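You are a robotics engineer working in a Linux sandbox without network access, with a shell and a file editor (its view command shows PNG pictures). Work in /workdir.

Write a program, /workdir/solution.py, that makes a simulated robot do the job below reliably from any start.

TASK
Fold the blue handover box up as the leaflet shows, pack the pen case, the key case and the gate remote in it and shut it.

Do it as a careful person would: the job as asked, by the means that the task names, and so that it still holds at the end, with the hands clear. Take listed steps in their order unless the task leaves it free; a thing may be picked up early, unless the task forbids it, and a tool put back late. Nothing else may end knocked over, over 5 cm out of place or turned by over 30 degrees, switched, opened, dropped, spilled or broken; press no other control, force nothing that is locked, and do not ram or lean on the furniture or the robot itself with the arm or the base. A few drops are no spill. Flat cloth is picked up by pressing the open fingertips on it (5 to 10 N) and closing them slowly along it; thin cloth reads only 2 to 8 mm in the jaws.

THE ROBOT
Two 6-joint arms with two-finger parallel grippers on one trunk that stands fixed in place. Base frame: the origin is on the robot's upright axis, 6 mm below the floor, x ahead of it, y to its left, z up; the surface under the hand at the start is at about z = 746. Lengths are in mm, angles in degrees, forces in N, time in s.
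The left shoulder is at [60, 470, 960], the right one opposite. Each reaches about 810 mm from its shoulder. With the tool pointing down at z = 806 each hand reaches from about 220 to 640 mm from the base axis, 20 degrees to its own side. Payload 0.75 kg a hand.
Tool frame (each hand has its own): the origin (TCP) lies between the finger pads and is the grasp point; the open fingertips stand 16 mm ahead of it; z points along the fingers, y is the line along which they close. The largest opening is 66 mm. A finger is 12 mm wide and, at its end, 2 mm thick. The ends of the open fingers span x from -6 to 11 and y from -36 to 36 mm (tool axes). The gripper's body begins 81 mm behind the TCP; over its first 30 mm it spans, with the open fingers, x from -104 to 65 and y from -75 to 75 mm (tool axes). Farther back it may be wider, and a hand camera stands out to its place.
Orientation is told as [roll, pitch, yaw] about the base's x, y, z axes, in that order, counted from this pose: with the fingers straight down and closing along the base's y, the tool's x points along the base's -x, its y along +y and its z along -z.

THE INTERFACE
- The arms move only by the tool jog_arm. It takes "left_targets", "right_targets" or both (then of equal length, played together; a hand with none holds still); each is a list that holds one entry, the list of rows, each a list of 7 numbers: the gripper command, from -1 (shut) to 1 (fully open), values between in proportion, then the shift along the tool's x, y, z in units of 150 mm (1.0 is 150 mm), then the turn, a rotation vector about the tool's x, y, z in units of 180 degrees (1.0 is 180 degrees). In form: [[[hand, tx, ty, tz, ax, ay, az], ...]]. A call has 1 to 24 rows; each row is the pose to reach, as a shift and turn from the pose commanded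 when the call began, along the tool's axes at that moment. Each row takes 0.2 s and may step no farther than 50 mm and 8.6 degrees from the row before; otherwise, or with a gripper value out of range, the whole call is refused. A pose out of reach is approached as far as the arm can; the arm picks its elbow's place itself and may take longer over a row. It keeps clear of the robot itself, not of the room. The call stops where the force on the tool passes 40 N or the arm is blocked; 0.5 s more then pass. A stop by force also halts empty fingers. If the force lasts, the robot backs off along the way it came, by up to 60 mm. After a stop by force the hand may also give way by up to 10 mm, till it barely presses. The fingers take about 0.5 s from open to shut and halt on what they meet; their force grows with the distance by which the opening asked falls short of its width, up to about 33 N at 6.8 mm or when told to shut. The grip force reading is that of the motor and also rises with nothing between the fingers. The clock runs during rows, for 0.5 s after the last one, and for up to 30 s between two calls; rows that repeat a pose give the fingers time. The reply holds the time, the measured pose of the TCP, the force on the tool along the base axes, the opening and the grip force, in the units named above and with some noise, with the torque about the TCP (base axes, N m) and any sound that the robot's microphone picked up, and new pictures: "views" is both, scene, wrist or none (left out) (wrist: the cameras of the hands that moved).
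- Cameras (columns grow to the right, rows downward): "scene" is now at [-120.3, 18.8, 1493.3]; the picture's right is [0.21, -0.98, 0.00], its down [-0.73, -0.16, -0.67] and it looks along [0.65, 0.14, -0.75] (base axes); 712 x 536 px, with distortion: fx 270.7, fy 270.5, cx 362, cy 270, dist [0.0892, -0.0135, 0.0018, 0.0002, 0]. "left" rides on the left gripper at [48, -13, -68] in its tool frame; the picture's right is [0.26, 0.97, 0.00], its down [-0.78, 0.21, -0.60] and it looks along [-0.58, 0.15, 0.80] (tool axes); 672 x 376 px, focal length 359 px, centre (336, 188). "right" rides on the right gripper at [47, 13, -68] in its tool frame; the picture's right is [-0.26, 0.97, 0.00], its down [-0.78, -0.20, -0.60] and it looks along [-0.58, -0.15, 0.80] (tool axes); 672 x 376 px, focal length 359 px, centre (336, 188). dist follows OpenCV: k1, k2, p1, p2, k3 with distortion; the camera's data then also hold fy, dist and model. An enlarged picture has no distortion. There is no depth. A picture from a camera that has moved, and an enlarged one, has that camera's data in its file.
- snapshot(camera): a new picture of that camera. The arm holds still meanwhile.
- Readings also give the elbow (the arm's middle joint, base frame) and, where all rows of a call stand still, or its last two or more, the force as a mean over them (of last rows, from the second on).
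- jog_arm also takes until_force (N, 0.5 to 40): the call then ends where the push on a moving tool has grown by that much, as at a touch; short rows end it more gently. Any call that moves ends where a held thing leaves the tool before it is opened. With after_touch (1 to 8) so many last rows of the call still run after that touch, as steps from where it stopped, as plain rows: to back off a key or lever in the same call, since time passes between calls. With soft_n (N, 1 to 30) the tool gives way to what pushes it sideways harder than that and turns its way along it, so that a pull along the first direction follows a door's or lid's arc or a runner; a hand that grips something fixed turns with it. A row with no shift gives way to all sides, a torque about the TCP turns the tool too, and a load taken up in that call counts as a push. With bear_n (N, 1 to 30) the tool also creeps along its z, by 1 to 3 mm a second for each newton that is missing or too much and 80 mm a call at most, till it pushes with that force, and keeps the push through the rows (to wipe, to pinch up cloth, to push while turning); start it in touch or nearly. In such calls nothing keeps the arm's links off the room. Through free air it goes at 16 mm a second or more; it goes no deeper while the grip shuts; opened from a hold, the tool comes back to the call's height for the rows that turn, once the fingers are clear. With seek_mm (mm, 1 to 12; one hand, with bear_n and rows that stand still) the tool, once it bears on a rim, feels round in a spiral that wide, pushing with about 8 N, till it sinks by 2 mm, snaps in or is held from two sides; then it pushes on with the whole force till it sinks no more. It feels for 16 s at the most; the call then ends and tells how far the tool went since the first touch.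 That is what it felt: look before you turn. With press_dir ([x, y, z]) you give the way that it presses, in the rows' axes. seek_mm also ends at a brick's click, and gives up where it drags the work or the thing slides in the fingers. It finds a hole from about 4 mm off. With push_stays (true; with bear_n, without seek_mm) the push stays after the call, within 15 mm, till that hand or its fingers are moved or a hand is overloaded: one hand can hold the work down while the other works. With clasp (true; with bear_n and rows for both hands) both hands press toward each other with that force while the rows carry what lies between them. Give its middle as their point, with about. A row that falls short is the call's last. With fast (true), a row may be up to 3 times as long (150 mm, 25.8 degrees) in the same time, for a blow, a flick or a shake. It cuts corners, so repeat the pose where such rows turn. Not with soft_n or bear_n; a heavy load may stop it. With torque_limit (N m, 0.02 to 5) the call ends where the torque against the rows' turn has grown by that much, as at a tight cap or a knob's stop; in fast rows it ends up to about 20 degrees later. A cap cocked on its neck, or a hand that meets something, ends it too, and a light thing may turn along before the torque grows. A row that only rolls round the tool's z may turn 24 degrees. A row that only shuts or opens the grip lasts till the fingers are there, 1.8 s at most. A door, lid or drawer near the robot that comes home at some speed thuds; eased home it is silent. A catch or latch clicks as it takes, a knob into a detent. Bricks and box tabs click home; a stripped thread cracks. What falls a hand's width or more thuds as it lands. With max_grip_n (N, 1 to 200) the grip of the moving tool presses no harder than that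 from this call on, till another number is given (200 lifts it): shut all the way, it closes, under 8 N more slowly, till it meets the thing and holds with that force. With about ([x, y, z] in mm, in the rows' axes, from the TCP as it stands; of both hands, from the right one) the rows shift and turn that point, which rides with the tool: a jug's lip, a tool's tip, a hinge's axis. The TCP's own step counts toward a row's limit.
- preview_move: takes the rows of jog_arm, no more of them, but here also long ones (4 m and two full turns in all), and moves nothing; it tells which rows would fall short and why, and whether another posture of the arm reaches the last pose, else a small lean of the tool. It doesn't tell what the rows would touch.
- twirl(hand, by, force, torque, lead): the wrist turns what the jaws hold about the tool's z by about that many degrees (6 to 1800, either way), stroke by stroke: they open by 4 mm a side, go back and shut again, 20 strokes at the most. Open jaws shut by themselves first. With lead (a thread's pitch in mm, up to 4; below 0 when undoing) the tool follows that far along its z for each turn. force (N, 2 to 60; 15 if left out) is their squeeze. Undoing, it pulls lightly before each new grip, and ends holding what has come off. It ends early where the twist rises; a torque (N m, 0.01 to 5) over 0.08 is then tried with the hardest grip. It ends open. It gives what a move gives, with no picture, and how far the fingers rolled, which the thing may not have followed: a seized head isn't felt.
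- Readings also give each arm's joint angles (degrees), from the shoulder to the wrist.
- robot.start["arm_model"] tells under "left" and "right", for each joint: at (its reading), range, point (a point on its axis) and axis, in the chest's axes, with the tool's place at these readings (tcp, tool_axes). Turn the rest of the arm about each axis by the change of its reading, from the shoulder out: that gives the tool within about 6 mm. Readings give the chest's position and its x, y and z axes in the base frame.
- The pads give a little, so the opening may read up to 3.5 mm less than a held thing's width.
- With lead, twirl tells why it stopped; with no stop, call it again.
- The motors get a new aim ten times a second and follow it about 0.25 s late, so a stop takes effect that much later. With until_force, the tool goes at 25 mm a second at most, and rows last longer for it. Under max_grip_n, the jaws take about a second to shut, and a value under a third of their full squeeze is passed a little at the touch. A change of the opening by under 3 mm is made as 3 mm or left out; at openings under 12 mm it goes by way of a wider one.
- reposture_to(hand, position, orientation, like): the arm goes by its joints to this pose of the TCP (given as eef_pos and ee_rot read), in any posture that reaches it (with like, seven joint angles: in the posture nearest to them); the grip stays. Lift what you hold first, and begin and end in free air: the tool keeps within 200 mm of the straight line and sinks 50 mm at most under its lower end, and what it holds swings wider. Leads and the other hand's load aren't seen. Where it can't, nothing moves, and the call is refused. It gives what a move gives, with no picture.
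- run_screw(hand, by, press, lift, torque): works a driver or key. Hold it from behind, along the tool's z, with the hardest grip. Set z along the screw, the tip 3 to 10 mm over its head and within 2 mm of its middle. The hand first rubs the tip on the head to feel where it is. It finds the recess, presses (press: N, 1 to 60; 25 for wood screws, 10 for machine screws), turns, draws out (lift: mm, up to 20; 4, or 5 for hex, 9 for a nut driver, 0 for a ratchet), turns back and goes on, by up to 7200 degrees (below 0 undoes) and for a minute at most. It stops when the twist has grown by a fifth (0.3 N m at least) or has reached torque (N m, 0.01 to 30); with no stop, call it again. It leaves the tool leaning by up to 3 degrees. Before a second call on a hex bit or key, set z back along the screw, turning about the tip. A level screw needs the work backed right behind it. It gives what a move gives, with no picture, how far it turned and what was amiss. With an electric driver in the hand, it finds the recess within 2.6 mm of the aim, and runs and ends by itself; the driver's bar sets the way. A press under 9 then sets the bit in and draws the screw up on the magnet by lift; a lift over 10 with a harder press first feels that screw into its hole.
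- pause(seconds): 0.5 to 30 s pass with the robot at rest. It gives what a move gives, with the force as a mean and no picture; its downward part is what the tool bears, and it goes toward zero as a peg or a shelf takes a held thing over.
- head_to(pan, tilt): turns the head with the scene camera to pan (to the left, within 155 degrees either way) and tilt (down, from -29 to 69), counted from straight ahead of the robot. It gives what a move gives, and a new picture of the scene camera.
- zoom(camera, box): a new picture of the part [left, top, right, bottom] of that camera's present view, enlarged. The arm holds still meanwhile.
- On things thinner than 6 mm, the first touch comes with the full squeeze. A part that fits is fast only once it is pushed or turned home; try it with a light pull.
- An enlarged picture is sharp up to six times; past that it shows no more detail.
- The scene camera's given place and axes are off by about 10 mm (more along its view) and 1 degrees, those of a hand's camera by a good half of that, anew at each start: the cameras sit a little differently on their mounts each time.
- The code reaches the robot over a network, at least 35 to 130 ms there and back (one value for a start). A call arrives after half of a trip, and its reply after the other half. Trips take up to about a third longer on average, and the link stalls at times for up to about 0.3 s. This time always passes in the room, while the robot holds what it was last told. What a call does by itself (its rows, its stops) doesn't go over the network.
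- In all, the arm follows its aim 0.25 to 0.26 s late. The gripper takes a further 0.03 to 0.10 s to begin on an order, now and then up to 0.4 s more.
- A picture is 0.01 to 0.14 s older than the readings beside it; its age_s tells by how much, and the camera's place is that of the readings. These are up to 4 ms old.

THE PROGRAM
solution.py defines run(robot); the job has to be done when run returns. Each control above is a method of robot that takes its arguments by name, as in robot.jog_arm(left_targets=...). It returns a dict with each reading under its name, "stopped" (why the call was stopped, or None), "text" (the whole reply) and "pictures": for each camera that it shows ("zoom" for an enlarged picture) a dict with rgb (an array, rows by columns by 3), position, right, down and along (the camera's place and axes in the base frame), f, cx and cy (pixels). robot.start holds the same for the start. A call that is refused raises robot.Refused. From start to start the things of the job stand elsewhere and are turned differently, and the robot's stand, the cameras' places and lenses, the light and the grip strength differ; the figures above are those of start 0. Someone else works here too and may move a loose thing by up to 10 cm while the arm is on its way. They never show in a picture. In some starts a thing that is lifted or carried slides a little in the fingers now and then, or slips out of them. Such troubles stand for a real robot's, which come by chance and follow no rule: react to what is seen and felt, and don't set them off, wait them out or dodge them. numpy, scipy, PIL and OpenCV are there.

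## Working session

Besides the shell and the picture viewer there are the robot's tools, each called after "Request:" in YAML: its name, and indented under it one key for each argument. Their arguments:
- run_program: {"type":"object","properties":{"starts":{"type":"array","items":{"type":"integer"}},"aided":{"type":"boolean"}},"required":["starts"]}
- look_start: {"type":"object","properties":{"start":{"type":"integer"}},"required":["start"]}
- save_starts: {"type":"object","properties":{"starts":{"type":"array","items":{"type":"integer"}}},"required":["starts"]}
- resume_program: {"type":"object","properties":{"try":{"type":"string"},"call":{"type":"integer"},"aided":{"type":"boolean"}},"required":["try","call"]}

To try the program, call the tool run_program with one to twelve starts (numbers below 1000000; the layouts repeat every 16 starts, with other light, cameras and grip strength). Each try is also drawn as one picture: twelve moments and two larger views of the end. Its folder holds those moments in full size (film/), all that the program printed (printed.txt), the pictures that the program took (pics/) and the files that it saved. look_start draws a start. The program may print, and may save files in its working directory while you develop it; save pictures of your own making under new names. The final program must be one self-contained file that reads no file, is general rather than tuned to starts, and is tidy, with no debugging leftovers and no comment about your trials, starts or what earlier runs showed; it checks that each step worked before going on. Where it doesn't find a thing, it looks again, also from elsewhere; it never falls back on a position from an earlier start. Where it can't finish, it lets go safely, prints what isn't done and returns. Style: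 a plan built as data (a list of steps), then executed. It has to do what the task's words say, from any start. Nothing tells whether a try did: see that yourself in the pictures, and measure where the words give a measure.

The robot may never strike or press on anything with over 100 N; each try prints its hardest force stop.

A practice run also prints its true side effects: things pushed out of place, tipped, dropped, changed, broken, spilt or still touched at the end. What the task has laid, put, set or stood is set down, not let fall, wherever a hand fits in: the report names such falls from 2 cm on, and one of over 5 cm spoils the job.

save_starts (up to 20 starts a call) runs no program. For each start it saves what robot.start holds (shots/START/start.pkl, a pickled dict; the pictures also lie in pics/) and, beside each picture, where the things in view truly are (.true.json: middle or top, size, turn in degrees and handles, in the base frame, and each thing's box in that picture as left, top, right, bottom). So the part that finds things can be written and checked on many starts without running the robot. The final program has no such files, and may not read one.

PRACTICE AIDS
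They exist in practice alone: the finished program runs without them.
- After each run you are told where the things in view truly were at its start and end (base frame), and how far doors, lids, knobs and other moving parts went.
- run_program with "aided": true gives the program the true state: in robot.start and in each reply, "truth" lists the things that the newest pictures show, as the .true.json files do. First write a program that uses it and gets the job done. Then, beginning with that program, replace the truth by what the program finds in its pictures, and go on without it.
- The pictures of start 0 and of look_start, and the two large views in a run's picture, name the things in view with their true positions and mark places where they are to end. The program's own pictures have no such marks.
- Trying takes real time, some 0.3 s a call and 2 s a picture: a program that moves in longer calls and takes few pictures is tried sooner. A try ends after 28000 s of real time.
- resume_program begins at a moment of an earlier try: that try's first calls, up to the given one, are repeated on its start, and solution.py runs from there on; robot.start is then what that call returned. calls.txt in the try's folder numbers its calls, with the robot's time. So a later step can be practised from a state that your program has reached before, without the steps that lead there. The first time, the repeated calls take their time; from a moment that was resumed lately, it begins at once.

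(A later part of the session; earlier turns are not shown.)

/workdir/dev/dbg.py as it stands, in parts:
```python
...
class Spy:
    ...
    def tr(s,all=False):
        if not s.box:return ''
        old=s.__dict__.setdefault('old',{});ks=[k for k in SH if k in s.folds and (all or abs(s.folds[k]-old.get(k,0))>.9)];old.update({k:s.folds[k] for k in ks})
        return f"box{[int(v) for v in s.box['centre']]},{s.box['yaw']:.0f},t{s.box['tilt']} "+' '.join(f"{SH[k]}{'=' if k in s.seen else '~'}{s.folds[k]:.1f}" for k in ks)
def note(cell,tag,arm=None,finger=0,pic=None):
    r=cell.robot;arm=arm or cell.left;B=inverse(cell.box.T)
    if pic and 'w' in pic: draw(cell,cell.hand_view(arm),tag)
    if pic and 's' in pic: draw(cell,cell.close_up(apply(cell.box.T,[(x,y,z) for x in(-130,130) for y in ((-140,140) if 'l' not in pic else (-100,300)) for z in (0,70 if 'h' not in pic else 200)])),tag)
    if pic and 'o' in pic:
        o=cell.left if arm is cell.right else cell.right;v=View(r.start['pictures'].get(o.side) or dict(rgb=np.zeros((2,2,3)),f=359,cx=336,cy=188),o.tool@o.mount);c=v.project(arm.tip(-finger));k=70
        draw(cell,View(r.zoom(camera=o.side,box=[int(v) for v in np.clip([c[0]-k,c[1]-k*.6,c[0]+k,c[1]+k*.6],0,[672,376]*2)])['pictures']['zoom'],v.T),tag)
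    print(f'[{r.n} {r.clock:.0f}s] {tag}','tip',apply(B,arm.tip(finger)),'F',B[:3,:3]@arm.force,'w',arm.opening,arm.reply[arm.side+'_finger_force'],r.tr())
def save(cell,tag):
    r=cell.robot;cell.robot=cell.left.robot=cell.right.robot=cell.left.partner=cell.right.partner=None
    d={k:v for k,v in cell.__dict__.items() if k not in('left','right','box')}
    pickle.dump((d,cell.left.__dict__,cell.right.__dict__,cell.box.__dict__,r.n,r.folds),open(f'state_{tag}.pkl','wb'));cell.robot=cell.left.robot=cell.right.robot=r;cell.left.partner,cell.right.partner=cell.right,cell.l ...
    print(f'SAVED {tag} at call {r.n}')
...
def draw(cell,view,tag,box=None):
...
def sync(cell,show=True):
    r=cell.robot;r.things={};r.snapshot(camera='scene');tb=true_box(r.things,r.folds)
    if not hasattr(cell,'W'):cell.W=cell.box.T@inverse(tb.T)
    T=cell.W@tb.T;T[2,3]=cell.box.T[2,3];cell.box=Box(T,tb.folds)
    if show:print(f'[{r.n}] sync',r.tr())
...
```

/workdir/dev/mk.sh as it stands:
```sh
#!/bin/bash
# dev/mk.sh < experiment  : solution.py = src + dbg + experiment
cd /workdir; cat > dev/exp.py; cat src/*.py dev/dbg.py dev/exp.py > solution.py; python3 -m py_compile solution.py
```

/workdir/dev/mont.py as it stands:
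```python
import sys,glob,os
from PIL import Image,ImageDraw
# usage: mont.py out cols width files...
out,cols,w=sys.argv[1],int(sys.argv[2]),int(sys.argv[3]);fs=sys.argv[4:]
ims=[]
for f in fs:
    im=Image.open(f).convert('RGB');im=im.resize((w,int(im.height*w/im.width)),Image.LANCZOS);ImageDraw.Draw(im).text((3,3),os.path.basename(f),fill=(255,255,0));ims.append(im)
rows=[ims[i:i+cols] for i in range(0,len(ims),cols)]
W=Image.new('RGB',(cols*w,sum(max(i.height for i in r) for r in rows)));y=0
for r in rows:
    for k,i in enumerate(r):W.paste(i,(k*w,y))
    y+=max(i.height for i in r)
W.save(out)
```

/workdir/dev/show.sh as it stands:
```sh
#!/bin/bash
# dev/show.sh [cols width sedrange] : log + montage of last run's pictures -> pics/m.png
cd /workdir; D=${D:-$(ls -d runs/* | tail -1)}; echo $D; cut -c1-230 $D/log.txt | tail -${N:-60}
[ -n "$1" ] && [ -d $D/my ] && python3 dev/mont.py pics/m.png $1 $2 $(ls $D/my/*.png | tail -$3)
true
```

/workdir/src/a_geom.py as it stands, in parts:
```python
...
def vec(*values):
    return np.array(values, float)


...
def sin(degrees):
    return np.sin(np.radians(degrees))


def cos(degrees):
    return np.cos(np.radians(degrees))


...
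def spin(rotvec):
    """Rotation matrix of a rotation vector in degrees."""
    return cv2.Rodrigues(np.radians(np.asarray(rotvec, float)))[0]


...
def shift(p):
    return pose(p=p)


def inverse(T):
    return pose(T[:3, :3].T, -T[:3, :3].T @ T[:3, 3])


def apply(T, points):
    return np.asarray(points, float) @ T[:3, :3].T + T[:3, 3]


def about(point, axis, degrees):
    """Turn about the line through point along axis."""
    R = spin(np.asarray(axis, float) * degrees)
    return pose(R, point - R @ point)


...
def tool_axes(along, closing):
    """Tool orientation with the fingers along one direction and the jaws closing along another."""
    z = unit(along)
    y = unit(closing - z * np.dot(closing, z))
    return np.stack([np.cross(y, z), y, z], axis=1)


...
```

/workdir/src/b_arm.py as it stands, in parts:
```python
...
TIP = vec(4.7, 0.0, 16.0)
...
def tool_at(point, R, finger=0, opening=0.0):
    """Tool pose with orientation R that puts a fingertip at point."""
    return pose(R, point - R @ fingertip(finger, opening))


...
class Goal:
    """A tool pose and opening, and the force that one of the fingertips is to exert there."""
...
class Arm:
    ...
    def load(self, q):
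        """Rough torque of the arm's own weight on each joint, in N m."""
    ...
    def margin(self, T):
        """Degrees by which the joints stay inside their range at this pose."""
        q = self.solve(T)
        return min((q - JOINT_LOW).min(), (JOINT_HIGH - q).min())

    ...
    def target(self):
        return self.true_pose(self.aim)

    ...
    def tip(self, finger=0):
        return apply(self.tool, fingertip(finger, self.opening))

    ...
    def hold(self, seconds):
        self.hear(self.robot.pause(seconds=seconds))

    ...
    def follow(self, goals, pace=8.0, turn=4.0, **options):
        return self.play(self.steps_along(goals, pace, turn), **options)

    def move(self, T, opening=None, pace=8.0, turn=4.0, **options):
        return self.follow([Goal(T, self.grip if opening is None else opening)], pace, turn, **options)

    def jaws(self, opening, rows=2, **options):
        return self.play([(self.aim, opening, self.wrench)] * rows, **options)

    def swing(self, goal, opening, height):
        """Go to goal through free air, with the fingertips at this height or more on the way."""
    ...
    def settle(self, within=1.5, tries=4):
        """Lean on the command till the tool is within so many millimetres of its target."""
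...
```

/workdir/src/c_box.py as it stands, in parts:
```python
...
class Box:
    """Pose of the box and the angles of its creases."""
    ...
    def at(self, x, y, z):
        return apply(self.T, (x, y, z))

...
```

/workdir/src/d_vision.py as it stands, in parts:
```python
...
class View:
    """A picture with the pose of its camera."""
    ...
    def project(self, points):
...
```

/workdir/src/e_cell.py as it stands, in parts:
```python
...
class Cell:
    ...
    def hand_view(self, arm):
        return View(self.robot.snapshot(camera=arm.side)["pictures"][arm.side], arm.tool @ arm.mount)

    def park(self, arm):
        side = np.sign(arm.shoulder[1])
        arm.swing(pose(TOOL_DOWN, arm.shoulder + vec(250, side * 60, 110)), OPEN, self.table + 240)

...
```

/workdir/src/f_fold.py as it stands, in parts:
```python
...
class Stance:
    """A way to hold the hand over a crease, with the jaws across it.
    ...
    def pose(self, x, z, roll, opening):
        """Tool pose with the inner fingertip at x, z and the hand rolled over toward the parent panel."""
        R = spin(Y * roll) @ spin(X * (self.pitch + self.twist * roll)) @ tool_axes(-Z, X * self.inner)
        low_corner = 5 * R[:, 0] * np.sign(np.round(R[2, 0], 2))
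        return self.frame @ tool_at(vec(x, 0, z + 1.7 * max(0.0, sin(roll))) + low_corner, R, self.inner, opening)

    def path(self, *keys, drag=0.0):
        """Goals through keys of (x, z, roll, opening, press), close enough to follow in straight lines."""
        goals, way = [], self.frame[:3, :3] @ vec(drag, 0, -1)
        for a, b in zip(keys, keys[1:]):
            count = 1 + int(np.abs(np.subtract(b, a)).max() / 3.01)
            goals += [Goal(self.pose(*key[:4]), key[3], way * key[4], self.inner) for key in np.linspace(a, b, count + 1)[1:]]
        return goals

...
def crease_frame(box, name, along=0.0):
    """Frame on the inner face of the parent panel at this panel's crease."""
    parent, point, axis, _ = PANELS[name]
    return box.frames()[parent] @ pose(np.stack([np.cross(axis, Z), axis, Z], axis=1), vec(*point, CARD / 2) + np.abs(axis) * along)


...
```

```bash
cd /workdir && tail -5 runs/060_start0/calls.txt | cut -c1-200
cp dev/exp.py dev/exp_front.py; dev/mk.sh <<'E'
@experiment
def run(robot):
  cell=load(robot,'060_start0/state_f.pkl');a,b=cell.left,cell.right;robot.tr()
  arm=b
  for i in range(3):
    arm.hold(0.7);note(cell,'hold',arm,1)
    if i==0:print([k for k in arm.reply])
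    if 'lick' in arm.reply['text']:print(arm.reply['text'])
  arm.jaws(25,4);note(cell,'open',arm,1)
  arm.move(arm.target@shift(-Z*65));sync(cell)
  st=Stance(crease_frame(cell.box,'front',-20),-35,1)
  arm.move(st.pose(5,62,0,0),0);arm.settle(1)
  for p in(8,16,24,30):
    arm.follow(st.path((5,51,0,0,p),(5,50.5,0,0,p))*3);note(cell,f'p{p}',arm,1)
    if 'lick' in arm.reply['text']:print(arm.reply['text'])
  arm.hold(4);note(cell,'held',arm,1)
  arm.move(st.pose(5,62,0,0),0);note(cell,'off',arm,1);arm.hold(10);sync(cell);save(cell,'p')
E
```

```text
368 910.7 s jog_arm
369 912.1 s jog_arm
370 915.7 s pause
371 917.3 s jog_arm
372 919.8 s head_to
```

Request:
resume_program:
  try: "060_start0"
  call: 369
  aided: true

```text
start 0: the program ran to its end; ended at 948 s after 17 calls; force stops 1, the hardest at 43 N; side effects: keybox is still touched; picture: runs/061_start0/film.png
truly, at the start (base frame, mm): blue handover box middle [463.0, 194.0, 748.0], turned -6.0 degrees; pen case middle [538.0, -149.0, 761.0], turned -81.0 degrees; blue handover box inside top [464.0, 196.0, 749.0], turned -6.0 degrees; key case middle [408.0, -139.0, 761.0], turned -78.0 degrees; gate remote middle [477.0, -176.0, 760.0], turned -90.0 degrees; blue handover box left front ear middle [333.0, 103.0, 748.0], turned to -0.0 degrees (shut 90.0, open 0.0); blue handover box left side middle [344.0, 207.0, 748.0], turned to 0.0 degrees (shut 90.0, open 0.0); handover goods tray middle [475.0, -156.0, 751.0], turned -83.0 degrees; blue handover box front wall middle [452.0, 90.0, 748.0], turned to -0.0 degrees (shut 90.0, open 0.0); blue handover box wall top middle [449.0, 61.0, 748.0], turned to -0.0 degrees (shut 90.0, open 0.0); blue handover box left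 back ear middle [356.0, 311.0, 748.0], turned to 0.0 degrees (shut 90.0, open 0.0); blue handover box inner wall middle [446.0, 33.0, 748.0], turned to -0.0 degrees (shut 90.0, open 0.0); blue handover box back wall middle [475.0, 298.0, 748.0], turned to -0.0 degrees (shut 90.0, open 0.0); blue handover box right front ear middle [571.0, 77.0, 748.0], turned to -0.0 degrees (shut 90.0, open 0.0); blue handover box right side middle [582.0, 181.0, 748.0], turned to 0.0 degrees (shut 90.0, open 0.0); blue handover box left lid wing middle [377.0, 412.0, 748.0], turned to 0.0 degrees (shut 90.0, open 0.0)
truly, at the end (base frame, mm): blue handover box middle [412.0, 92.0, 748.0], turned -3.0 degrees; pen case middle [538.0, -149.0, 761.0], turned -81.0 degrees; blue handover box inside top [412.0, 94.0, 749.0], turned -3.0 degrees; key case middle [408.0, -139.0, 761.0], turned -78.0 degrees; gate remote middle [477.0, -176.0, 760.0], turned -90.0 degrees; blue handover box inner wall middle [408.0, 6.0, 802.0], turned to 60.2 degrees (shut 90.0, open 0.0); blue handover box wall top middle [406.0, -18.0, 791.0], turned to 51.0 degrees (shut 90.0, open 0.0); blue handover box right back ear middle [485.0, 169.0, 777.0], turned to 80.4 degrees (shut 90.0, open 0.0); blue handover box back wall middle [418.0, 196.0, 748.0], turned to 0.0 degrees (shut 90.0, open 0.0); blue handover box front wall middle [407.0, -3.0, 768.0], turned to 51.3 degrees (shut 90.0, open 0.0); blue handover box right side middle [509.0, 87.0, 773.0], turned to 83.2 degrees (shut 90.0, open 0.0); blue handover box right front ear middle [476.0, 9.0, 777.0], turned to 81.9 degrees (shut 90.0, open 0.0); handover goods tray middle [475.0, -156.0, 751.0], turned -83.0 degrees; handover box leaflet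 middle [829.0, 181.0, 879.0], turned -79.0 degrees
truly, parts that move: blue handover box left front ear turns from 90 (shut) to 0 (open) degrees: -0 at the start, -0 to 100.2 on the way, 89.6 at the end; blue handover box left side turns from 90 (shut) to 0 (open) degrees: 0 at the start, 0 to 89.8 on the way, 83.1 at the end; blue handover box front wall turns from 90 (shut) to 0 (open) degrees: -0 at the start, -0 to 90.8 on the way, 51.3 at the end; blue handover box wall top turns from 90 (shut) to 0 (open) degrees: -0 at the start, -0 to 94.4 on the way, 51 at the end; blue handover box left back ear turns from 90 (shut) to 0 (open) degrees: 0 at the start, 0 to 77 on the way, 77 at the end; blue handover box inner wall turns from 90 (shut) to 0 (open) degrees: -0 at the start, -0 to 110 on the way, 60.2 at the end; blue handover box back wall turns from 90 (shut) to 0 (open) degrees: -0 at the start, -0 to -0 on the way, 0 at the end; blue handover box right front ear turns from 90 (shut) to 0 (open) degrees: -0 at the start, -0 to 105 on the way, 81.9 at the end
```

```bash
cd /workdir && dev/show.sh
```

```text
runs/061_start0
[370 913s] hold tip [-23.9 -70.2  14.4] F [ -8.2 -14.1   6.6] w 9.9 23.8 box[413, 92, 748],-3,t0 LF=90.5 RF=90.5 F=90.4 T=68.6 I=110.0
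['stopped', 'text', 'clock', 'left_eef_pos', 'left_ee_rot', 'left_contact_force', 'left_mean force', 'left_torque', 'left_opening', 'left_finger_force', 'left_joint angles', 'left_elbow', 'right_eef_pos', 'right_ee_rot', 'right_co
[371 915s] hold tip [-23.8 -71.6  14.5] F [-5.2 -5.6  6.7] w 8.2 24.3 box[413, 92, 748],-3,t0 T=70.8
[372 916s] hold tip [-23.8 -71.6  14.4] F [-3.4 -5.3  5.1] w 8.2 24.3 box[413, 92, 748],-3,t0 
[373 918s] open tip [-20.  -65.6  10.9] F [-4.  -8.2  1.9] w 25.4 0.0 box[413, 92, 748],-3,t0 LF=89.6 RF=89.6 T=69.6 I=108.8
[375] sync box[412, 92, 748],-3,t0 
[377 924s] p8 tip [-18.3 -74.   57.3] F [-3.1 -4.6 15.6] w 0.0 23.3 box[412, 92, 748],-3,t0 
[378 925s] p16 tip [-18.4 -74.1  57. ] F [ 1.6  1.8 21.2] w 0.0 23.3 box[412, 92, 748],-3,t0 
[379 927s] p24 tip [-18.2 -74.2  56.7] F [ 2.6  4.1 36.9] w 0.0 24.0 box[412, 92, 748],-3,t0 
  TXT 380 stopped in row 3 (right hand): the force on the tool passed its limit at 43 N (the readings are from after the stop); the commanded pose is now the measured one
[381 930s] p30 tip [-17.5 -75.2  57.9] F [-1.3 -4.1  3.4] w 0.7 2.5 box[412, 92, 748],-3,t0 L=86.9 R=86.9 F=88.2 T=61.2
[382 934s] held tip [-17.4 -75.2  57.9] F [-1.5 -3.9  2.4] w 0.7 1.8 box[412, 92, 748],-3,t0 
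[383 935s] off tip [-18.7 -71.1  67. ] F [-1.  -2.6 -1.2] w 0.0 0.1 box[412, 92, 748],-3,t0 L=83.1 R=83.3 RF=82.0 F=51.5 T=51.0
[385] sync box[412, 92, 748],-3,t0 I=60.2
SAVED p at call 385
```

```bash
cd /workdir && cat >> dev/dbg.py <<'E'
def fti(cell,tag,arm):
    f=cell.robot.folds;F,T,I=f['front'],f['top'],f['inner'];y=-79-51.5*cos(F)-6.7*cos(F+T)-52.4*cos(F+T+I);z=51.5*sin(F)+6.7*sin(F+T)+52.4*sin(F+T+I);B=inverse(cell.box.T)
    print(f'[{cell.robot.n}] {tag} F{F} T{T} I{I} tab {y:.1f} {z:.1f} S',f['side',-1],'E',f['front ear',-1],'tip',apply(B,arm.tip(0)),B[:3,:3]@arm.force,'w',arm.opening,arm.reply[arm.side+'_finger_force'],[k for k in arm.reply if 'sound' in k or 'hear' in k])
E
dev/mk.sh <<'E'
@experiment
def run(robot):
  cell=load(robot,'060_start0/state_f.pkl');a,b=cell.left,cell.right;robot.tr()
  arm=b
  arm.hold(2);fti(cell,'hold',arm)
  for g in(10,7,5):
    arm.jaws(0,5,max_grip_n=g);fti(cell,f'g{g}',arm)
  T=arm.target
  arm.move(shift(-Z*8)@T,pace=1);fti(cell,'down',arm)
  for g in(4,3,2):
    arm.jaws(0,5,max_grip_n=g);fti(cell,f'g{g}',arm)
  arm.jaws(25,4,max_grip_n=200);fti(cell,'open',arm)
  arm.move(arm.target@shift(-Z*75));sync(cell);fti(cell,'out',arm)
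  arm.move(shift(-Y*100)@arm.target,pace=20);cell.park(b)
  a.move(shift(Z*80)@a.target);sync(cell);fti(cell,'free',a);save(cell,'p')
  R=tool_axes(cell.box.T[:3,:3]@vec(0,-.5,-1),cell.box.T[:3,0])
  R=max((R,R@spin(Z*180)),key=lambda R:a.margin(tool_at(cell.box.at(50,-10,60),R)))
  a.swing(tool_at(cell.box.at(50,-10,60),R),66,cell.table+80)
  v=cell.hand_view(a);draw(cell,v,'w');c=v.project(cell.box.at(50,-72,0));k=70
  draw(cell,View(robot.zoom(camera='left',box=[int(v) for v in np.clip([c[0]-k,c[1]-k*.5,c[0]+k,c[1]+k*.5],0,[672,376]*2)])['pictures']['zoom'],v.T),'z',Box(shift(Z*5000)))
E
```

```text
(no output)
```

Request:
resume_program:
  try: "060_start0"
  call: 369
  aided: true

```text
start 0: the program ran to its end; ended at 950 s after 20 calls; force stops 0; side effects: none; picture: runs/062_start0/film.png
truly, at the start (base frame, mm): blue handover box middle [463.0, 194.0, 748.0], turned -6.0 degrees; pen case middle [538.0, -149.0, 761.0], turned -81.0 degrees; blue handover box inside top [464.0, 196.0, 749.0], turned -6.0 degrees; key case middle [408.0, -139.0, 761.0], turned -78.0 degrees; gate remote middle [477.0, -176.0, 760.0], turned -90.0 degrees; blue handover box left front ear middle [333.0, 103.0, 748.0], turned to -0.0 degrees (shut 90.0, open 0.0); blue handover box left side middle [344.0, 207.0, 748.0], turned to 0.0 degrees (shut 90.0, open 0.0); handover goods tray middle [475.0, -156.0, 751.0], turned -83.0 degrees; blue handover box front wall middle [452.0, 90.0, 748.0], turned to -0.0 degrees (shut 90.0, open 0.0); blue handover box wall top middle [449.0, 61.0, 748.0], turned to -0.0 degrees (shut 90.0, open 0.0); blue handover box left back ear middle [356.0, 311.0, 748.0], turned to 0.0 degrees (shut 90.0,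 open 0.0); blue handover box inner wall middle [446.0, 33.0, 748.0], turned to -0.0 degrees (shut 90.0, open 0.0); blue handover box back wall middle [475.0, 298.0, 748.0], turned to -0.0 degrees (shut 90.0, open 0.0); blue handover box right front ear middle [571.0, 77.0, 748.0], turned to -0.0 degrees (shut 90.0, open 0.0); blue handover box right side middle [582.0, 181.0, 748.0], turned to 0.0 degrees (shut 90.0, open 0.0); blue handover box left lid wing middle [377.0, 412.0, 748.0], turned to 0.0 degrees (shut 90.0, open 0.0)
truly, at the end (base frame, mm): blue handover box middle [393.0, 90.0, 748.0], turned -4.0 degrees; blue handover box inside top [394.0, 92.0, 749.0], turned -4.0 degrees; gate remote middle [477.0, -176.0, 760.0], turned -90.0 degrees; blue handover box right side middle [490.0, 83.0, 773.0], turned to 83.1 degrees (shut 90.0, open 0.0); blue handover box right back ear middle [468.0, 165.0, 777.0], turned to 80.4 degrees (shut 90.0, open 0.0); blue handover box inner wall middle [387.0, 5.0, 802.0], turned to 60.7 degrees (shut 90.0, open 0.0); blue handover box front wall middle [386.0, -5.0, 768.0], turned to 51.6 degrees (shut 90.0, open 0.0); blue handover box back wall middle [401.0, 195.0, 748.0], turned to -0.0 degrees (shut 90.0, open 0.0); blue handover box left front ear middle [319.0, 16.0, 777.0], turned to 82.1 degrees (shut 90.0, open 0.0); blue handover box left side middle [297.0, 97.0, 773.0], turned to 83.0 degrees (shut 90.0, open 0.0); handover goods tray middle [475.0, -156.0, 751.0], turned -83.0 degrees
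truly, parts that move: blue handover box left front ear turns from 90 (shut) to 0 (open) degrees: -0 at the start, -0 to 82.1 on the way, 82.1 at the end; blue handover box left side turns from 90 (shut) to 0 (open) degrees: 0 at the start, 0 to 88.4 on the way, 83 at the end; blue handover box front wall turns from 90 (shut) to 0 (open) degrees: -0 at the start, -0 to 90.4 on the way, 51.6 at the end; blue handover box wall top turns from 90 (shut) to 0 (open) degrees: -0 at the start, -0 to 76.7 on the way, 50.4 at the end; blue handover box left back ear turns from 90 (shut) to 0 (open) degrees: 0 at the start, 0 to 77 on the way, 77 at the end; blue handover box inner wall turns from 90 (shut) to 0 (open) degrees: -0 at the start, -0 to 109.3 on the way, 60.7 at the end; blue handover box back wall turns from 90 (shut) to 0 (open) degrees: -0 at the start, -0 to -0 on the way, -0 at the end; blue handover box right front ear turns from 90 (shut) to 0 (open) degrees: -0 at the start, -0 to -0 on the way, -0 at the end
```

```bash
cd /workdir && dev/show.sh 2 672 2
```

```text
runs/062_start0
[370] hold F90.3 T70.8 I109.3 tab -72.8 1.3 S 88.4 E 89.5 tip [-23.8 -75.8  14.4] [-4.5 -5.3  5. ] w 8.2 24.3 []
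[371] g10 F90.3 T70.9 I109.3 tab -72.8 1.3 S 88.4 E 89.5 tip [-23.8 -75.8  14.3] [-4.1 -4.   5.1] w 8.2 24.1 []
[372] g7 F90.3 T70.9 I109.2 tab -72.8 1.3 S 88.4 E 89.5 tip [-23.8 -75.8  14.3] [-3.6 -4.2  5.1] w 8.2 24.1 []
[373] g5 F90.3 T70.9 I109.2 tab -72.8 1.3 S 88.4 E 89.5 tip [-23.8 -75.8  14.3] [-3.7 -3.7  5.6] w 8.2 24.2 []
[374] down F90.4 T71.3 I108.8 tab -72.7 1.2 S 88.4 E 89.5 tip [-23.7 -75.6  14.2] [-10.6 -15.   13.4] w 8.2 24.4 []
[375] g4 F90.4 T71.4 I108.8 tab -72.8 1.2 S 88.4 E 89.5 tip [-23.7 -75.7  14.1] [-10.8 -16.   13.5] w 8.2 24.7 []
[376] g3 F90.4 T71.4 I108.7 tab -72.7 1.2 S 88.4 E 89.5 tip [-23.6 -75.5  14.1] [-10.3 -15.1  13.2] w 8.2 24.8 []
[377] g2 F90.4 T71.4 I108.7 tab -72.7 1.2 S 88.4 E 89.5 tip [-23.6 -75.5  14.1] [-10.3 -16.1  14.3] w 8.2 24.7 []
[378] open F89.8 T69.6 I108.6 tab -71.1 1.5 S 88.3 E 89.5 tip [-16.7 -75.5   7.4] [-1.6 -3.3  1.1] w 25.4 0.0 []
[380] sync box[412, 92, 748],-3,t0 T=69.6 I=108.6
[380] out F89.8 T69.6 I108.6 tab -71.1 1.5 S 88.3 E 89.5 tip [-33.7 -76.2  81.1] [ 0.   0.9 -3.4] w 25.4 0.0 []
[385] sync box[393, 90, 748],-4,t0 L=83.0 R=83.1 F=51.6 T=50.4 I=60.7
[385] free F51.6 T50.4 I60.7 tab -59.6 62.5 S 83.0 E 89.5 tip [20.5 23.4 80.6] [ 0.8 -0.8 -3.8] w 0.0 25.1 []
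SAVED p at call 385
```

View /workdir/pics/m.png

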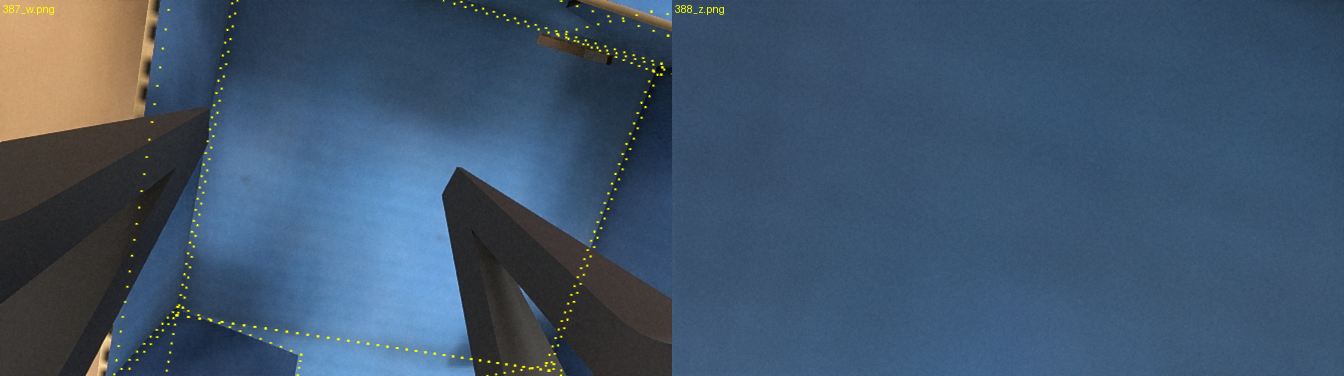

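```bash
cd /workdir && dev/mk.sh <<'E'
@experiment
def run(robot):
  cell=load(robot,'060_start0/state_f.pkl');a,b=cell.left,cell.right;robot.tr()
  arm=b
  arm.hold(2);fti(cell,'hold',arm)
  for g in(3,5,7,10,14):
    arm.jaws(16,3,max_grip_n=200);fti(cell,'open',arm)
    arm.jaws(0,8,max_grip_n=g);fti(cell,f'g{g}',arm)
    T=arm.target
    arm.move(shift(-Z*6)@T,pace=1);fti(cell,'down',arm)
    arm.jaws(16,3,max_grip_n=200);arm.move(shift(Z*2)@T)
  fti(cell,'open',arm);save(cell,'p')
E
```

```text
(no output)
```

Request:
resume_program:
  try: "060_start0"
  call: 369
  aided: true

```text
start 0: the program ran to its end; ended at 960 s after 27 calls; force stops 0; side effects: keybox is still touched; keybox front is still touched; keybox inner is still touched; picture: runs/063_start0/film.png
truly, at the start (base frame, mm): blue handover box middle [463.0, 194.0, 748.0], turned -6.0 degrees; pen case middle [538.0, -149.0, 761.0], turned -81.0 degrees; blue handover box inside top [464.0, 196.0, 749.0], turned -6.0 degrees; key case middle [408.0, -139.0, 761.0], turned -78.0 degrees; gate remote middle [477.0, -176.0, 760.0], turned -90.0 degrees; blue handover box left front ear middle [333.0, 103.0, 748.0], turned to -0.0 degrees (shut 90.0, open 0.0); blue handover box left side middle [344.0, 207.0, 748.0], turned to 0.0 degrees (shut 90.0, open 0.0); handover goods tray middle [475.0, -156.0, 751.0], turned -83.0 degrees; blue handover box front wall middle [452.0, 90.0, 748.0], turned to -0.0 degrees (shut 90.0, open 0.0); blue handover box wall top middle [449.0, 61.0, 748.0], turned to -0.0 degrees (shut 90.0, open 0.0); blue handover box left back ear middle [356.0, 311.0, 748.0], turned to 0.0 degrees (shut 90.0, open 0.0); blue handover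 box inner wall middle [446.0, 33.0, 748.0], turned to -0.0 degrees (shut 90.0, open 0.0); blue handover box back wall middle [475.0, 298.0, 748.0], turned to -0.0 degrees (shut 90.0, open 0.0); blue handover box right front ear middle [571.0, 77.0, 748.0], turned to -0.0 degrees (shut 90.0, open 0.0); blue handover box right side middle [582.0, 181.0, 748.0], turned to 0.0 degrees (shut 90.0, open 0.0); blue handover box left lid wing middle [377.0, 412.0, 748.0], turned to 0.0 degrees (shut 90.0, open 0.0)
truly, at the end (base frame, mm): blue handover box middle [411.0, 90.0, 748.0], turned -3.0 degrees; pen case middle [538.0, -149.0, 761.0], turned -81.0 degrees; blue handover box inside top [411.0, 92.0, 749.0], turned -3.0 degrees; key case middle [408.0, -139.0, 761.0], turned -78.0 degrees; blue handover box wall top middle [407.0, 14.0, 800.0], turned to 71.9 degrees (shut 90.0, open 0.0); blue handover box inner wall middle [408.0, 23.0, 777.0], turned to 95.7 degrees (shut 90.0, open 0.0); blue handover box front wall middle [407.0, 11.0, 774.0], turned to 88.9 degrees (shut 90.0, open 0.0); blue handover box back wall middle [416.0, 195.0, 748.0], turned to 0.0 degrees (shut 90.0, open 0.0); blue handover box right side middle [506.0, 86.0, 774.0], turned to 88.1 degrees (shut 90.0, open 0.0); handover goods tray middle [475.0, -156.0, 751.0], turned -83.0 degrees; handover box leaflet middle [829.0, 181.0, 879.0], turned -79.0 degrees
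truly, parts that move: blue handover box left front ear turns from 90 (shut) to 0 (open) degrees: -0 at the start, -0 to -0 on the way, -0 at the end; blue handover box left side turns from 90 (shut) to 0 (open) degrees: 0 at the start, 0 to 88.4 on the way, 88.1 at the end; blue handover box front wall turns from 90 (shut) to 0 (open) degrees: -0 at the start, -0 to 90.5 on the way, 88.9 at the end; blue handover box wall top turns from 90 (shut) to 0 (open) degrees: -0 at the start, -0 to 76.7 on the way, 71.9 at the end; blue handover box left back ear turns from 90 (shut) to 0 (open) degrees: 0 at the start, 0 to 77 on the way, 77 at the end; blue handover box inner wall turns from 90 (shut) to 0 (open) degrees: -0 at the start, -0 to 109.3 on the way, 95.7 at the end; blue handover box back wall turns from 90 (shut) to 0 (open) degrees: -0 at the start, -0 to -0 on the way, 0 at the end; blue handover box right front ear turns from 90 (shut) to 0 (open) degrees: -0 at the start, -0 to -0 on the way, -0 at the end
```

```bash
cd /workdir && dev/show.sh
```

```text
runs/063_start0
[370] hold F90.3 T70.8 I109.3 tab -72.8 1.3 S 88.4 E 89.5 tip [-23.8 -75.8  14.4] [-4.5 -5.3  5. ] w 8.2 24.3 []
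[371] open F89.8 T69.6 I108.7 tab -71.2 1.5 S 88.3 E 89.5 tip [-19.9 -78.3  10.9] [-4.4 -9.   1.4] w 16.2 0.0 []
[372] g3 F89.8 T69.5 I108.9 tab -71.3 1.5 S 88.3 E 89.5 tip [-20.7 -76.5  11.6] [-3.3 -6.1  3.7] w 10.2 3.7 []
[373] down F89.9 T69.5 I108.9 tab -71.3 1.5 S 88.3 E 89.5 tip [-19.1 -76.3  10.8] [-4.5 -6.8  3.8] w 10.6 4.1 []
[376] open F89.8 T69.5 I108.7 tab -71.1 1.5 S 88.3 E 89.5 tip [-15.  -73.4  20.8] [ 2.5  4.2 -3.2] w 16.5 0.8 []
[377] g5 F89.2 T69.8 I101.2 tab -64.5 2.3 S 88.1 E 89.5 tip [-14.8 -74.8  20.8] [ 4.5  9.4 -0.4] w 14.5 3.4 []
[378] down F89.3 T72.6 I99.4 tab -65.3 1.8 S 88.2 E 89.5 tip [-13.2 -74.6  17.1] [ 1.3 -0.5  4.6] w 14.5 3.4 []
[381] open F89.0 T73.0 I96.0 tab -62.6 2.3 S 88.1 E 89.5 tip [-16.4 -74.6  23.7] [ 0.4 -0.8 -5.2] w 15.5 2.7 []
[382] g7 F89.2 T73.5 I97.9 tab -64.8 1.8 S 88.2 E 89.5 tip [-16.4 -75.4  23.5] [ 0.5  2.3 -0.1] w 13.5 6.9 []
[383] down F90.5 T71.0 I100.4 tab -64.8 1.7 S 88.2 E 89.5 tip [-15.  -74.3  20.9] [-2.3 -3.  10.6] w 13.9 7.8 []
[386] open F89.1 T73.0 I97.3 tab -63.8 2.0 S 88.2 E 89.5 tip [-16.3 -74.9  21.7] [ 1.9  6.6 -6.3] w 14.9 2.7 []
[387] g10 F89.3 T72.0 I100.8 tab -66.1 1.7 S 88.2 E 89.5 tip [-16.2 -75.7  21.9] [ 5.5  9.6 -0.3] w 12.9 7.8 []
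[388] down F90.1 T70.6 I102.2 tab -66.1 1.7 S 88.2 E 89.5 tip [-16.1 -75.2  21.5] [-4.9 -7.7  8.5] w 12.9 8.4 []
[391] open F88.8 T71.2 I95.6 tab -60.8 3.0 S 88.0 E 89.5 tip [-16.8 -74.6  24.1] [ 1.7  5.9 -4.6] w 16.5 1.8 []
[392] g14 F89.7 T69.5 I106.1 tab -68.7 1.7 S 88.2 E 89.5 tip [-16.6 -76.5  24.2] [ 1.6  0.8 -6.3] w 10.9 11.5 []
[393] down F90.5 T68.7 I109.3 tab -70.9 1.5 S 88.2 E 89.5 tip [-16.4 -76.6  23.7] [ -7.6 -13.7  12. ] w 9.6 13.5 []
[395] open F88.9 T71.9 I96.5 tab -62.1 2.6 S 88.1 E 89.5 tip [-17.5 -74.9  24.2] [ 0.1  0.5 -5.4] w 16.2 1.9 []
SAVED p at call 395
```

```bash
cd /workdir && dev/mk.sh <<'E'
@experiment
def run(robot):
  cell=load(robot,'060_start0/state_f.pkl');a,b=cell.left,cell.right;robot.tr()
  arm=b
  arm.hold(2);fti(cell,'hold',arm)
  T=arm.tool;P=arm.tip(0);ax=T[:3,1]
  for p in(8,14,20):
    arm.follow([Goal(about(P,ax,d)@T,0,-Z*p) for d in(0,8,-8,8,-8,0)]);fti(cell,f'wig{p}',arm)
  for g in(16,12):
    arm.follow([Goal(T,16)]*3,max_grip_n=200);fti(cell,'open',arm)
    arm.jaws(0,8,max_grip_n=g);fti(cell,f'g{g}',arm)
    arm.follow([Goal(about(P,ax,d)@T,0,-Z*12) for d in(0,8,-8,8,-8,0)]);fti(cell,f'wig',arm)
  arm.follow([Goal(T,22)]*3,max_grip_n=200);fti(cell,'open',arm);save(cell,'p')
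E
```

```text
(no output)
```

Request:
resume_program:
  try: "060_start0"
  call: 369
  aided: true

```text
start 0: the program ran to its end; ended at 950 s after 12 calls; force stops 0; side effects: keybox is still touched; picture: runs/064_start0/film.png
truly, at the start (base frame, mm): blue handover box middle [463.0, 194.0, 748.0], turned -6.0 degrees; pen case middle [538.0, -149.0, 761.0], turned -81.0 degrees; blue handover box inside top [464.0, 196.0, 749.0], turned -6.0 degrees; key case middle [408.0, -139.0, 761.0], turned -78.0 degrees; gate remote middle [477.0, -176.0, 760.0], turned -90.0 degrees; blue handover box left front ear middle [333.0, 103.0, 748.0], turned to -0.0 degrees (shut 90.0, open 0.0); blue handover box left side middle [344.0, 207.0, 748.0], turned to 0.0 degrees (shut 90.0, open 0.0); handover goods tray middle [475.0, -156.0, 751.0], turned -83.0 degrees; blue handover box front wall middle [452.0, 90.0, 748.0], turned to -0.0 degrees (shut 90.0, open 0.0); blue handover box wall top middle [449.0, 61.0, 748.0], turned to -0.0 degrees (shut 90.0, open 0.0); blue handover box left back ear middle [356.0, 311.0, 748.0], turned to 0.0 degrees (shut 90.0, open 0.0); blue handover box inner wall middle [446.0, 33.0, 748.0], turned to -0.0 degrees (shut 90.0, open 0.0); blue handover box back wall middle [475.0, 298.0, 748.0], turned to -0.0 degrees (shut 90.0, open 0.0); blue handover box right front ear middle [571.0, 77.0, 748.0], turned to -0.0 degrees (shut 90.0, open 0.0); blue handover box right side middle [582.0, 181.0, 748.0], turned to 0.0 degrees (shut 90.0, open 0.0); blue handover box left lid wing middle [377.0, 412.0, 748.0], turned to 0.0 degrees (shut 90.0, open 0.0)
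truly, at the end (base frame, mm): blue handover box middle [409.0, 89.0, 748.0], turned -3.0 degrees; pen case middle [538.0, -149.0, 761.0], turned -81.0 degrees; blue handover box inside top [409.0, 91.0, 749.0], turned -3.0 degrees; key case middle [408.0, -139.0, 761.0], turned -78.0 degrees; blue handover box inner wall middle [405.0, 17.0, 775.0], turned to 99.2 degrees (shut 90.0, open 0.0); blue handover box front wall middle [405.0, 10.0, 774.0], turned to 89.5 degrees (shut 90.0, open 0.0); blue handover box wall top middle [405.0, 13.0, 800.0], turned to 79.9 degrees (shut 90.0, open 0.0); blue handover box back wall middle [416.0, 194.0, 748.0], turned to 0.0 degrees (shut 90.0, open 0.0); blue handover box right side middle [504.0, 83.0, 774.0], turned to 88.7 degrees (shut 90.0, open 0.0); handover goods tray middle [475.0, -156.0, 751.0], turned -83.0 degrees
truly, parts that move: blue handover box left front ear turns from 90 (shut) to 0 (open) degrees: -0 at the start, -0 to -0 on the way, -0 at the end; blue handover box left side turns from 90 (shut) to 0 (open) degrees: 0 at the start, 0 to 88.8 on the way, 88.7 at the end; blue handover box front wall turns from 90 (shut) to 0 (open) degrees: -0 at the start, -0 to 90.3 on the way, 89.5 at the end; blue handover box wall top turns from 90 (shut) to 0 (open) degrees: -0 at the start, -0 to 80.1 on the way, 79.9 at the end; blue handover box left back ear turns from 90 (shut) to 0 (open) degrees: 0 at the start, 0 to 77 on the way, 77 at the end; blue handover box inner wall turns from 90 (shut) to 0 (open) degrees: -0 at the start, -0 to 109.3 on the way, 99.2 at the end; blue handover box back wall turns from 90 (shut) to 0 (open) degrees: -0 at the start, -0 to -0 on the way, 0 at the end; blue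 handover box right front ear turns from 90 (shut) to 0 (open) degrees: -0 at the start, -0 to -0 on the way, -0 at the end
```

```bash
cd /workdir && dev/show.sh
```

```text
runs/064_start0
[370] hold F90.3 T70.8 I109.3 tab -72.8 1.3 S 88.4 E 89.5 tip [-23.8 -75.8  14.4] [-4.5 -5.3  5. ] w 8.2 24.3 []
[371] wig8 F89.9 T73.0 I107.2 tab -72.8 1.1 S 88.5 E 89.5 tip [-24.9 -76.3  12.3] [-0.8 -2.6 10.9] w 8.2 24.3 []
[372] wig14 F89.8 T75.0 I105.3 tab -72.8 0.9 S 88.6 E 89.5 tip [-26.5 -76.7   9.3] [ 0.8 -1.7  6.3] w 8.2 24.4 []
[373] wig20 F89.7 T78.1 I102.3 tab -72.8 0.5 S 88.6 E 89.5 tip [-28.5 -76.9   4.5] [ 2.9  2.5 13.4] w 8.2 24.7 []
[374] open F89.6 T78.2 I100.9 tab -71.6 0.5 S 88.6 E 89.5 tip [-26.7 -79.1   3.8] [-1.9 -2.3 -2.1] w 16.2 0.0 []
[375] g16 F89.7 T78.5 I101.8 tab -72.7 0.5 S 88.7 E 89.5 tip [-26.7 -77.5   4.6] [-0.2 -0.2  1. ] w 8.6 19.6 []
[376] wig F89.7 T78.7 I101.7 tab -72.8 0.4 S 88.7 E 89.5 tip [-29.7 -78.8   3.7] [-0.9 -5.2  2.1] w 8.6 20.0 []
[377] open F89.6 T78.6 I100.5 tab -71.6 0.5 S 88.7 E 89.5 tip [-24.4 -76.    9.4] [ 2.4  3.8 -0.9] w 16.5 0.0 []
[378] g12 F90.0 T79.5 I100.9 tab -72.8 0.3 S 88.8 E 89.5 tip [-24.3 -78.7   9.1] [-0.2 -2.3  5.1] w 8.2 21.6 []
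[379] wig F89.6 T80.1 I100.3 tab -72.8 0.3 S 88.8 E 89.5 tip [-25.7 -78.9   6.8] [-0.2 -2.5  4.5] w 8.6 21.9 []
[380] open F89.5 T79.9 I99.2 tab -71.6 0.3 S 88.7 E 89.5 tip [-24.1 -78.4   7.9] [-2.4 -5.2 -1.1] w 22.4 0.0 []
SAVED p at call 380
```

```bash
cd /workdir
dev/mk.sh <<'E'
@experiment
def run(robot):
  cell=load(robot,'064_start0/state_p.pkl');a,b=cell.left,cell.right;robot.tr()
  arm=b
  T=arm.tool;ax=T[:3,1]
  for rep in range(2):
    U=shift(Z*20)@T;P=apply(U,TIP)
    arm.move(U,22);arm.settle(2);arm.jaws(0,4);U=arm.tool;P=arm.tip();fti(cell,'grip',arm)
    arm.follow([Goal(shift(-Z*1.2*i)@about(P,ax,d)@U,0,-Z*20) for i,d in enumerate((0,0,8,-8,8,-8,8,-8,8,-8,0))]);fti(cell,f'wig',arm)
    arm.follow([Goal(arm.tool,0)]*3);arm.jaws(22,3);fti(cell,'open',arm)
  arm.move(arm.target@shift(-Z*65));sync(cell);save(cell,'q')
  st=Stance(crease_frame(cell.box,'front',-20),-35,1)
  arm.move(st.pose(7,62,0,0),0);arm.settle(1)
  for p in(8,16,24):
    arm.follow(st.path((7,54,0,0,p),(7,53.5,0,0,p))*3);fti(cell,f'p{p}',arm)
  arm.hold(4);fti(cell,'held',arm)
  arm.move(st.pose(7,62,0,0),0);fti(cell,'off',arm);save(cell,'r')
E
```

```text
(no output)
```

Request:
resume_program:
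  try: "064_start0"
  call: 380
  aided: true

```text
start 0: the program ran to its end; ended at 1002 s after 30 calls; force stops 0; side effects: keybox is still touched; picture: runs/065_start0/film.png
truly, at the start (base frame, mm): blue handover box middle [463.0, 194.0, 748.0], turned -6.0 degrees; pen case middle [538.0, -149.0, 761.0], turned -81.0 degrees; blue handover box inside top [464.0, 196.0, 749.0], turned -6.0 degrees; key case middle [408.0, -139.0, 761.0], turned -78.0 degrees; gate remote middle [477.0, -176.0, 760.0], turned -90.0 degrees; blue handover box left front ear middle [333.0, 103.0, 748.0], turned to -0.0 degrees (shut 90.0, open 0.0); blue handover box left side middle [344.0, 207.0, 748.0], turned to 0.0 degrees (shut 90.0, open 0.0); handover goods tray middle [475.0, -156.0, 751.0], turned -83.0 degrees; blue handover box front wall middle [452.0, 90.0, 748.0], turned to -0.0 degrees (shut 90.0, open 0.0); blue handover box wall top middle [449.0, 61.0, 748.0], turned to -0.0 degrees (shut 90.0, open 0.0); blue handover box left back ear middle [356.0, 311.0, 748.0], turned to 0.0 degrees (shut 90.0, open 0.0); blue handover box inner wall middle [446.0, 33.0, 748.0], turned to -0.0 degrees (shut 90.0, open 0.0); blue handover box back wall middle [475.0, 298.0, 748.0], turned to -0.0 degrees (shut 90.0, open 0.0); blue handover box right front ear middle [571.0, 77.0, 748.0], turned to -0.0 degrees (shut 90.0, open 0.0); blue handover box right side middle [582.0, 181.0, 748.0], turned to 0.0 degrees (shut 90.0, open 0.0); blue handover box left lid wing middle [377.0, 412.0, 748.0], turned to 0.0 degrees (shut 90.0, open 0.0)
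truly, at the end (base frame, mm): blue handover box middle [408.0, 88.0, 748.0], turned -3.0 degrees; pen case middle [538.0, -149.0, 761.0], turned -81.0 degrees; blue handover box inside top [408.0, 90.0, 749.0], turned -3.0 degrees; key case middle [408.0, -139.0, 761.0], turned -78.0 degrees; gate remote middle [477.0, -176.0, 760.0], turned -90.0 degrees; blue handover box wall top middle [404.0, 12.0, 799.0], turned to 92.8 degrees (shut 90.0, open 0.0); blue handover box inner wall middle [404.0, 16.0, 774.0], turned to 86.4 degrees (shut 90.0, open 0.0); blue handover box front wall middle [404.0, 9.0, 774.0], turned to 89.4 degrees (shut 90.0, open 0.0); blue handover box right back ear middle [479.0, 165.0, 774.0], turned to 80.4 degrees (shut 90.0, open 0.0); blue handover box back wall middle [414.0, 193.0, 748.0], turned to 0.0 degrees (shut 90.0, open 0.0); blue handover box right side middle [502.0, 83.0, 774.0], turned to 89.5 degrees (shut 90.0, open 0.0); handover goods tray middle [475.0, -156.0, 751.0], turned -83.0 degrees; handover box leaflet middle [829.0, 181.0, 879.0], turned -79.0 degrees
truly, parts that move: blue handover box left front ear turns from 90 (shut) to 0 (open) degrees: -0 at the start, -0 to -0 on the way, -0 at the end; blue handover box left side turns from 90 (shut) to 0 (open) degrees: 0 at the start, 0 to 89.5 on the way, 89.5 at the end; blue handover box front wall turns from 90 (shut) to 0 (open) degrees: -0 at the start, -0 to 90.4 on the way, 89.4 at the end; blue handover box wall top turns from 90 (shut) to 0 (open) degrees: -0 at the start, -0 to 92.8 on the way, 92.8 at the end; blue handover box left back ear turns from 90 (shut) to 0 (open) degrees: 0 at the start, 0 to 77 on the way, 76.9 at the end; blue handover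 box inner wall turns from 90 (shut) to 0 (open) degrees: -0 at the start, -0 to 109.3 on the way, 86.4 at the end; blue handover box back wall turns from 90 (shut) to 0 (open) degrees: -0 at the start, -0 to -0 on the way, 0 at the end; blue handover box right front ear turns from 90 (shut) to 0 (open) degrees: -0 at the start, -0 to -0 on the way, -0 at the end
```

```bash
cd /workdir && dev/show.sh
```

```text
runs/065_start0
  TXT 385 heard: click, click
[385] grip F90.0 T80.2 I100.3 tab -72.9 0.2 S 88.8 E 89.5 tip [-24.3 -79.   25.9] [-2.4 -2.1  3.2] w 8.2 32.9 ['heard']
[387] wig F89.9 T80.2 I100.2 tab -72.8 0.3 S 88.8 E 89.5 tip [-26.3 -78.9  13.9] [-2.9 -7.8 23.8] w 8.2 33.5 []
[389] open F89.5 T79.5 I99.6 tab -71.6 0.4 S 88.8 E 89.5 tip [-26.1 -79.   14.3] [-4.9 -7.3  1.2] w 22.4 0.0 []
[393] grip F90.4 T79.6 I100.8 tab -72.8 0.3 S 88.8 E 89.5 tip [-25.3 -78.9  27.3] [ 3.2  8.3 -1. ] w 8.2 33.4 []
[395] wig F90.3 T79.9 I100.6 tab -72.9 0.2 S 88.8 E 89.5 tip [-27.3 -79.   16.4] [-1.1 -6.9 27. ] w 8.2 32.7 []
[397] open F89.5 T79.3 I99.8 tab -71.6 0.4 S 88.8 E 89.5 tip [-28.7 -78.5  18. ] [ 0.4  3.5 -3.2] w 22.4 0.1 []
[399] sync box[409, 89, 748],-3,t0 
SAVED q at call 399
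[405] p8 F90.4 T79.4 I99.7 tab -71.6 0.3 S 88.8 E 89.5 tip [-18.7 -71.4  56.4] [-0.   5.3 10.9] w 0.0 26.1 []
[406] p16 F89.9 T81.1 I98.0 tab -71.6 0.2 S 88.8 E 89.5 tip [-18.5 -72.   56. ] [ 1.9  1.7 18.1] w 0.0 25.4 []
[407] p24 F89.6 T89.9 I89.3 tab -71.6 -0.8 S 89.2 E 89.5 tip [-18.4 -72.2  55. ] [ 5.5  5.4 28.3] w 0.0 25.8 []
[408] held F89.4 T92.6 I86.6 tab -71.6 -1.1 S 89.5 E 89.5 tip [-18.4 -72.5  54.7] [ 4.4  3.2 28. ] w 0.0 25.5 []
[409] off F89.4 T92.8 I86.4 tab -71.6 -1.1 S 89.5 E 89.5 tip [-14.1 -72.4  71.3] [ 1.7  3.6 -2.6] w 0.0 25.4 []
SAVED r at call 409
```

```bash
cd /workdir
dev/mk.sh <<'E'
def pick(arm,frame,K,pitches,inners=(1,-1)):
  S=[Stance(frame,p,i) for p in pitches for i in inners]
  M=[min(arm.margin(g.T) for g in s.path(*K)[::3]) for s in S];print(np.array(M))
  return S[int(np.argmax(np.minimum(M,8)))]
def outer(xo,zo,r,w):return (xo+w*cos(r),zo-w*sin(r),r,w,0)
@experiment
def run(robot):
  cell=load(robot,'065_start0/state_r.pkl');a,b=cell.left,cell.right;robot.tr()
  a.follow([Goal(a.tool,0,-Z*20)]*2+[Goal(a.tool,0,-Z*8)]*2+[Goal(a.tool,0)]*2);note(cell,'unload',a);a.move(shift(Z*80)@a.target,pace=5);sync(cell)
  K=[(7.5+10,62,0,28,0),(7.5+10,14,0,28,0)]
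  sb=pick(b,crease_frame(cell.box,'front',-10),K,(-25,-35),(1,))
  b.move(sb.pose(*K[0][:4]),28);b.settle(2);b.follow(sb.path(*K));b.jaws(0,4,max_grip_n=200);sync(cell)
  low=b.target
  def arc(F,r=222):return outer(-r*cos(F),max(6,r*sin(F)),-45,66)
  def on(F,r,roll,w,p=0):return (-r*cos(F)+w/2*sin(F),r*sin(F)+w/2*cos(F),roll,w,p)
  K=[outer(-256,6,-45,66),arc(0,225),arc(5),*[arc(F) for F in range(20,91,10)]]
  K2=[K[-1],arc(75),arc(60),on(48,220,-42,50),on(42,197,-48,24),on(42,197,-48,0),on(30,197,-35,0),on(15,196,-20,0),on(0,195,0,0,5),on(0,195,0,0,12),on(0,195,46,0,10)]
  sa=pick(a,crease_frame(cell.box,'back',0),K+K2,(0,10,-10,20,-20))
  a.swing(sa.pose(*K[0][:4]),66,cell.table+100);a.settle(2)
  b.move(shift(Z*35)@about(b.tip(),cell.box.T[:3,0],5)@low,pace=5,turn=1);note(cell,'lifted',b,0,'sl')
  a.follow(sa.path(*K[:3]));note(cell,'under',a,-sa.inner)
  b.follow([Goal(low,0,-Z*12)],pace=4,turn=1);note(cell,'lowered',b)
  for k in(2,5,8):
    a.follow(sa.path(*K[k:k+4])[::2]);note(cell,f'arc{k}',a,-sa.inner)
  save(cell,'u')
  for i,(k0,k1) in enumerate(zip(K2,K2[1:])):
    a.follow(sa.path(k0,k1),max_grip_n=200)
    if i>0:note(cell,f'k{np.round(k1[:4])}',a,sa.inner)
  a.hold(12);note(cell,'held',a,sa.inner,'sl')
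  a.follow(sa.path(K2[-1],(-195,0,0,5,3),(-195,0,-3,23,0),(-188,12,-3,27,0),(-175,110,-3,40,0)));sync(cell);save(cell,'v')
E
```

```text
(no output)
```

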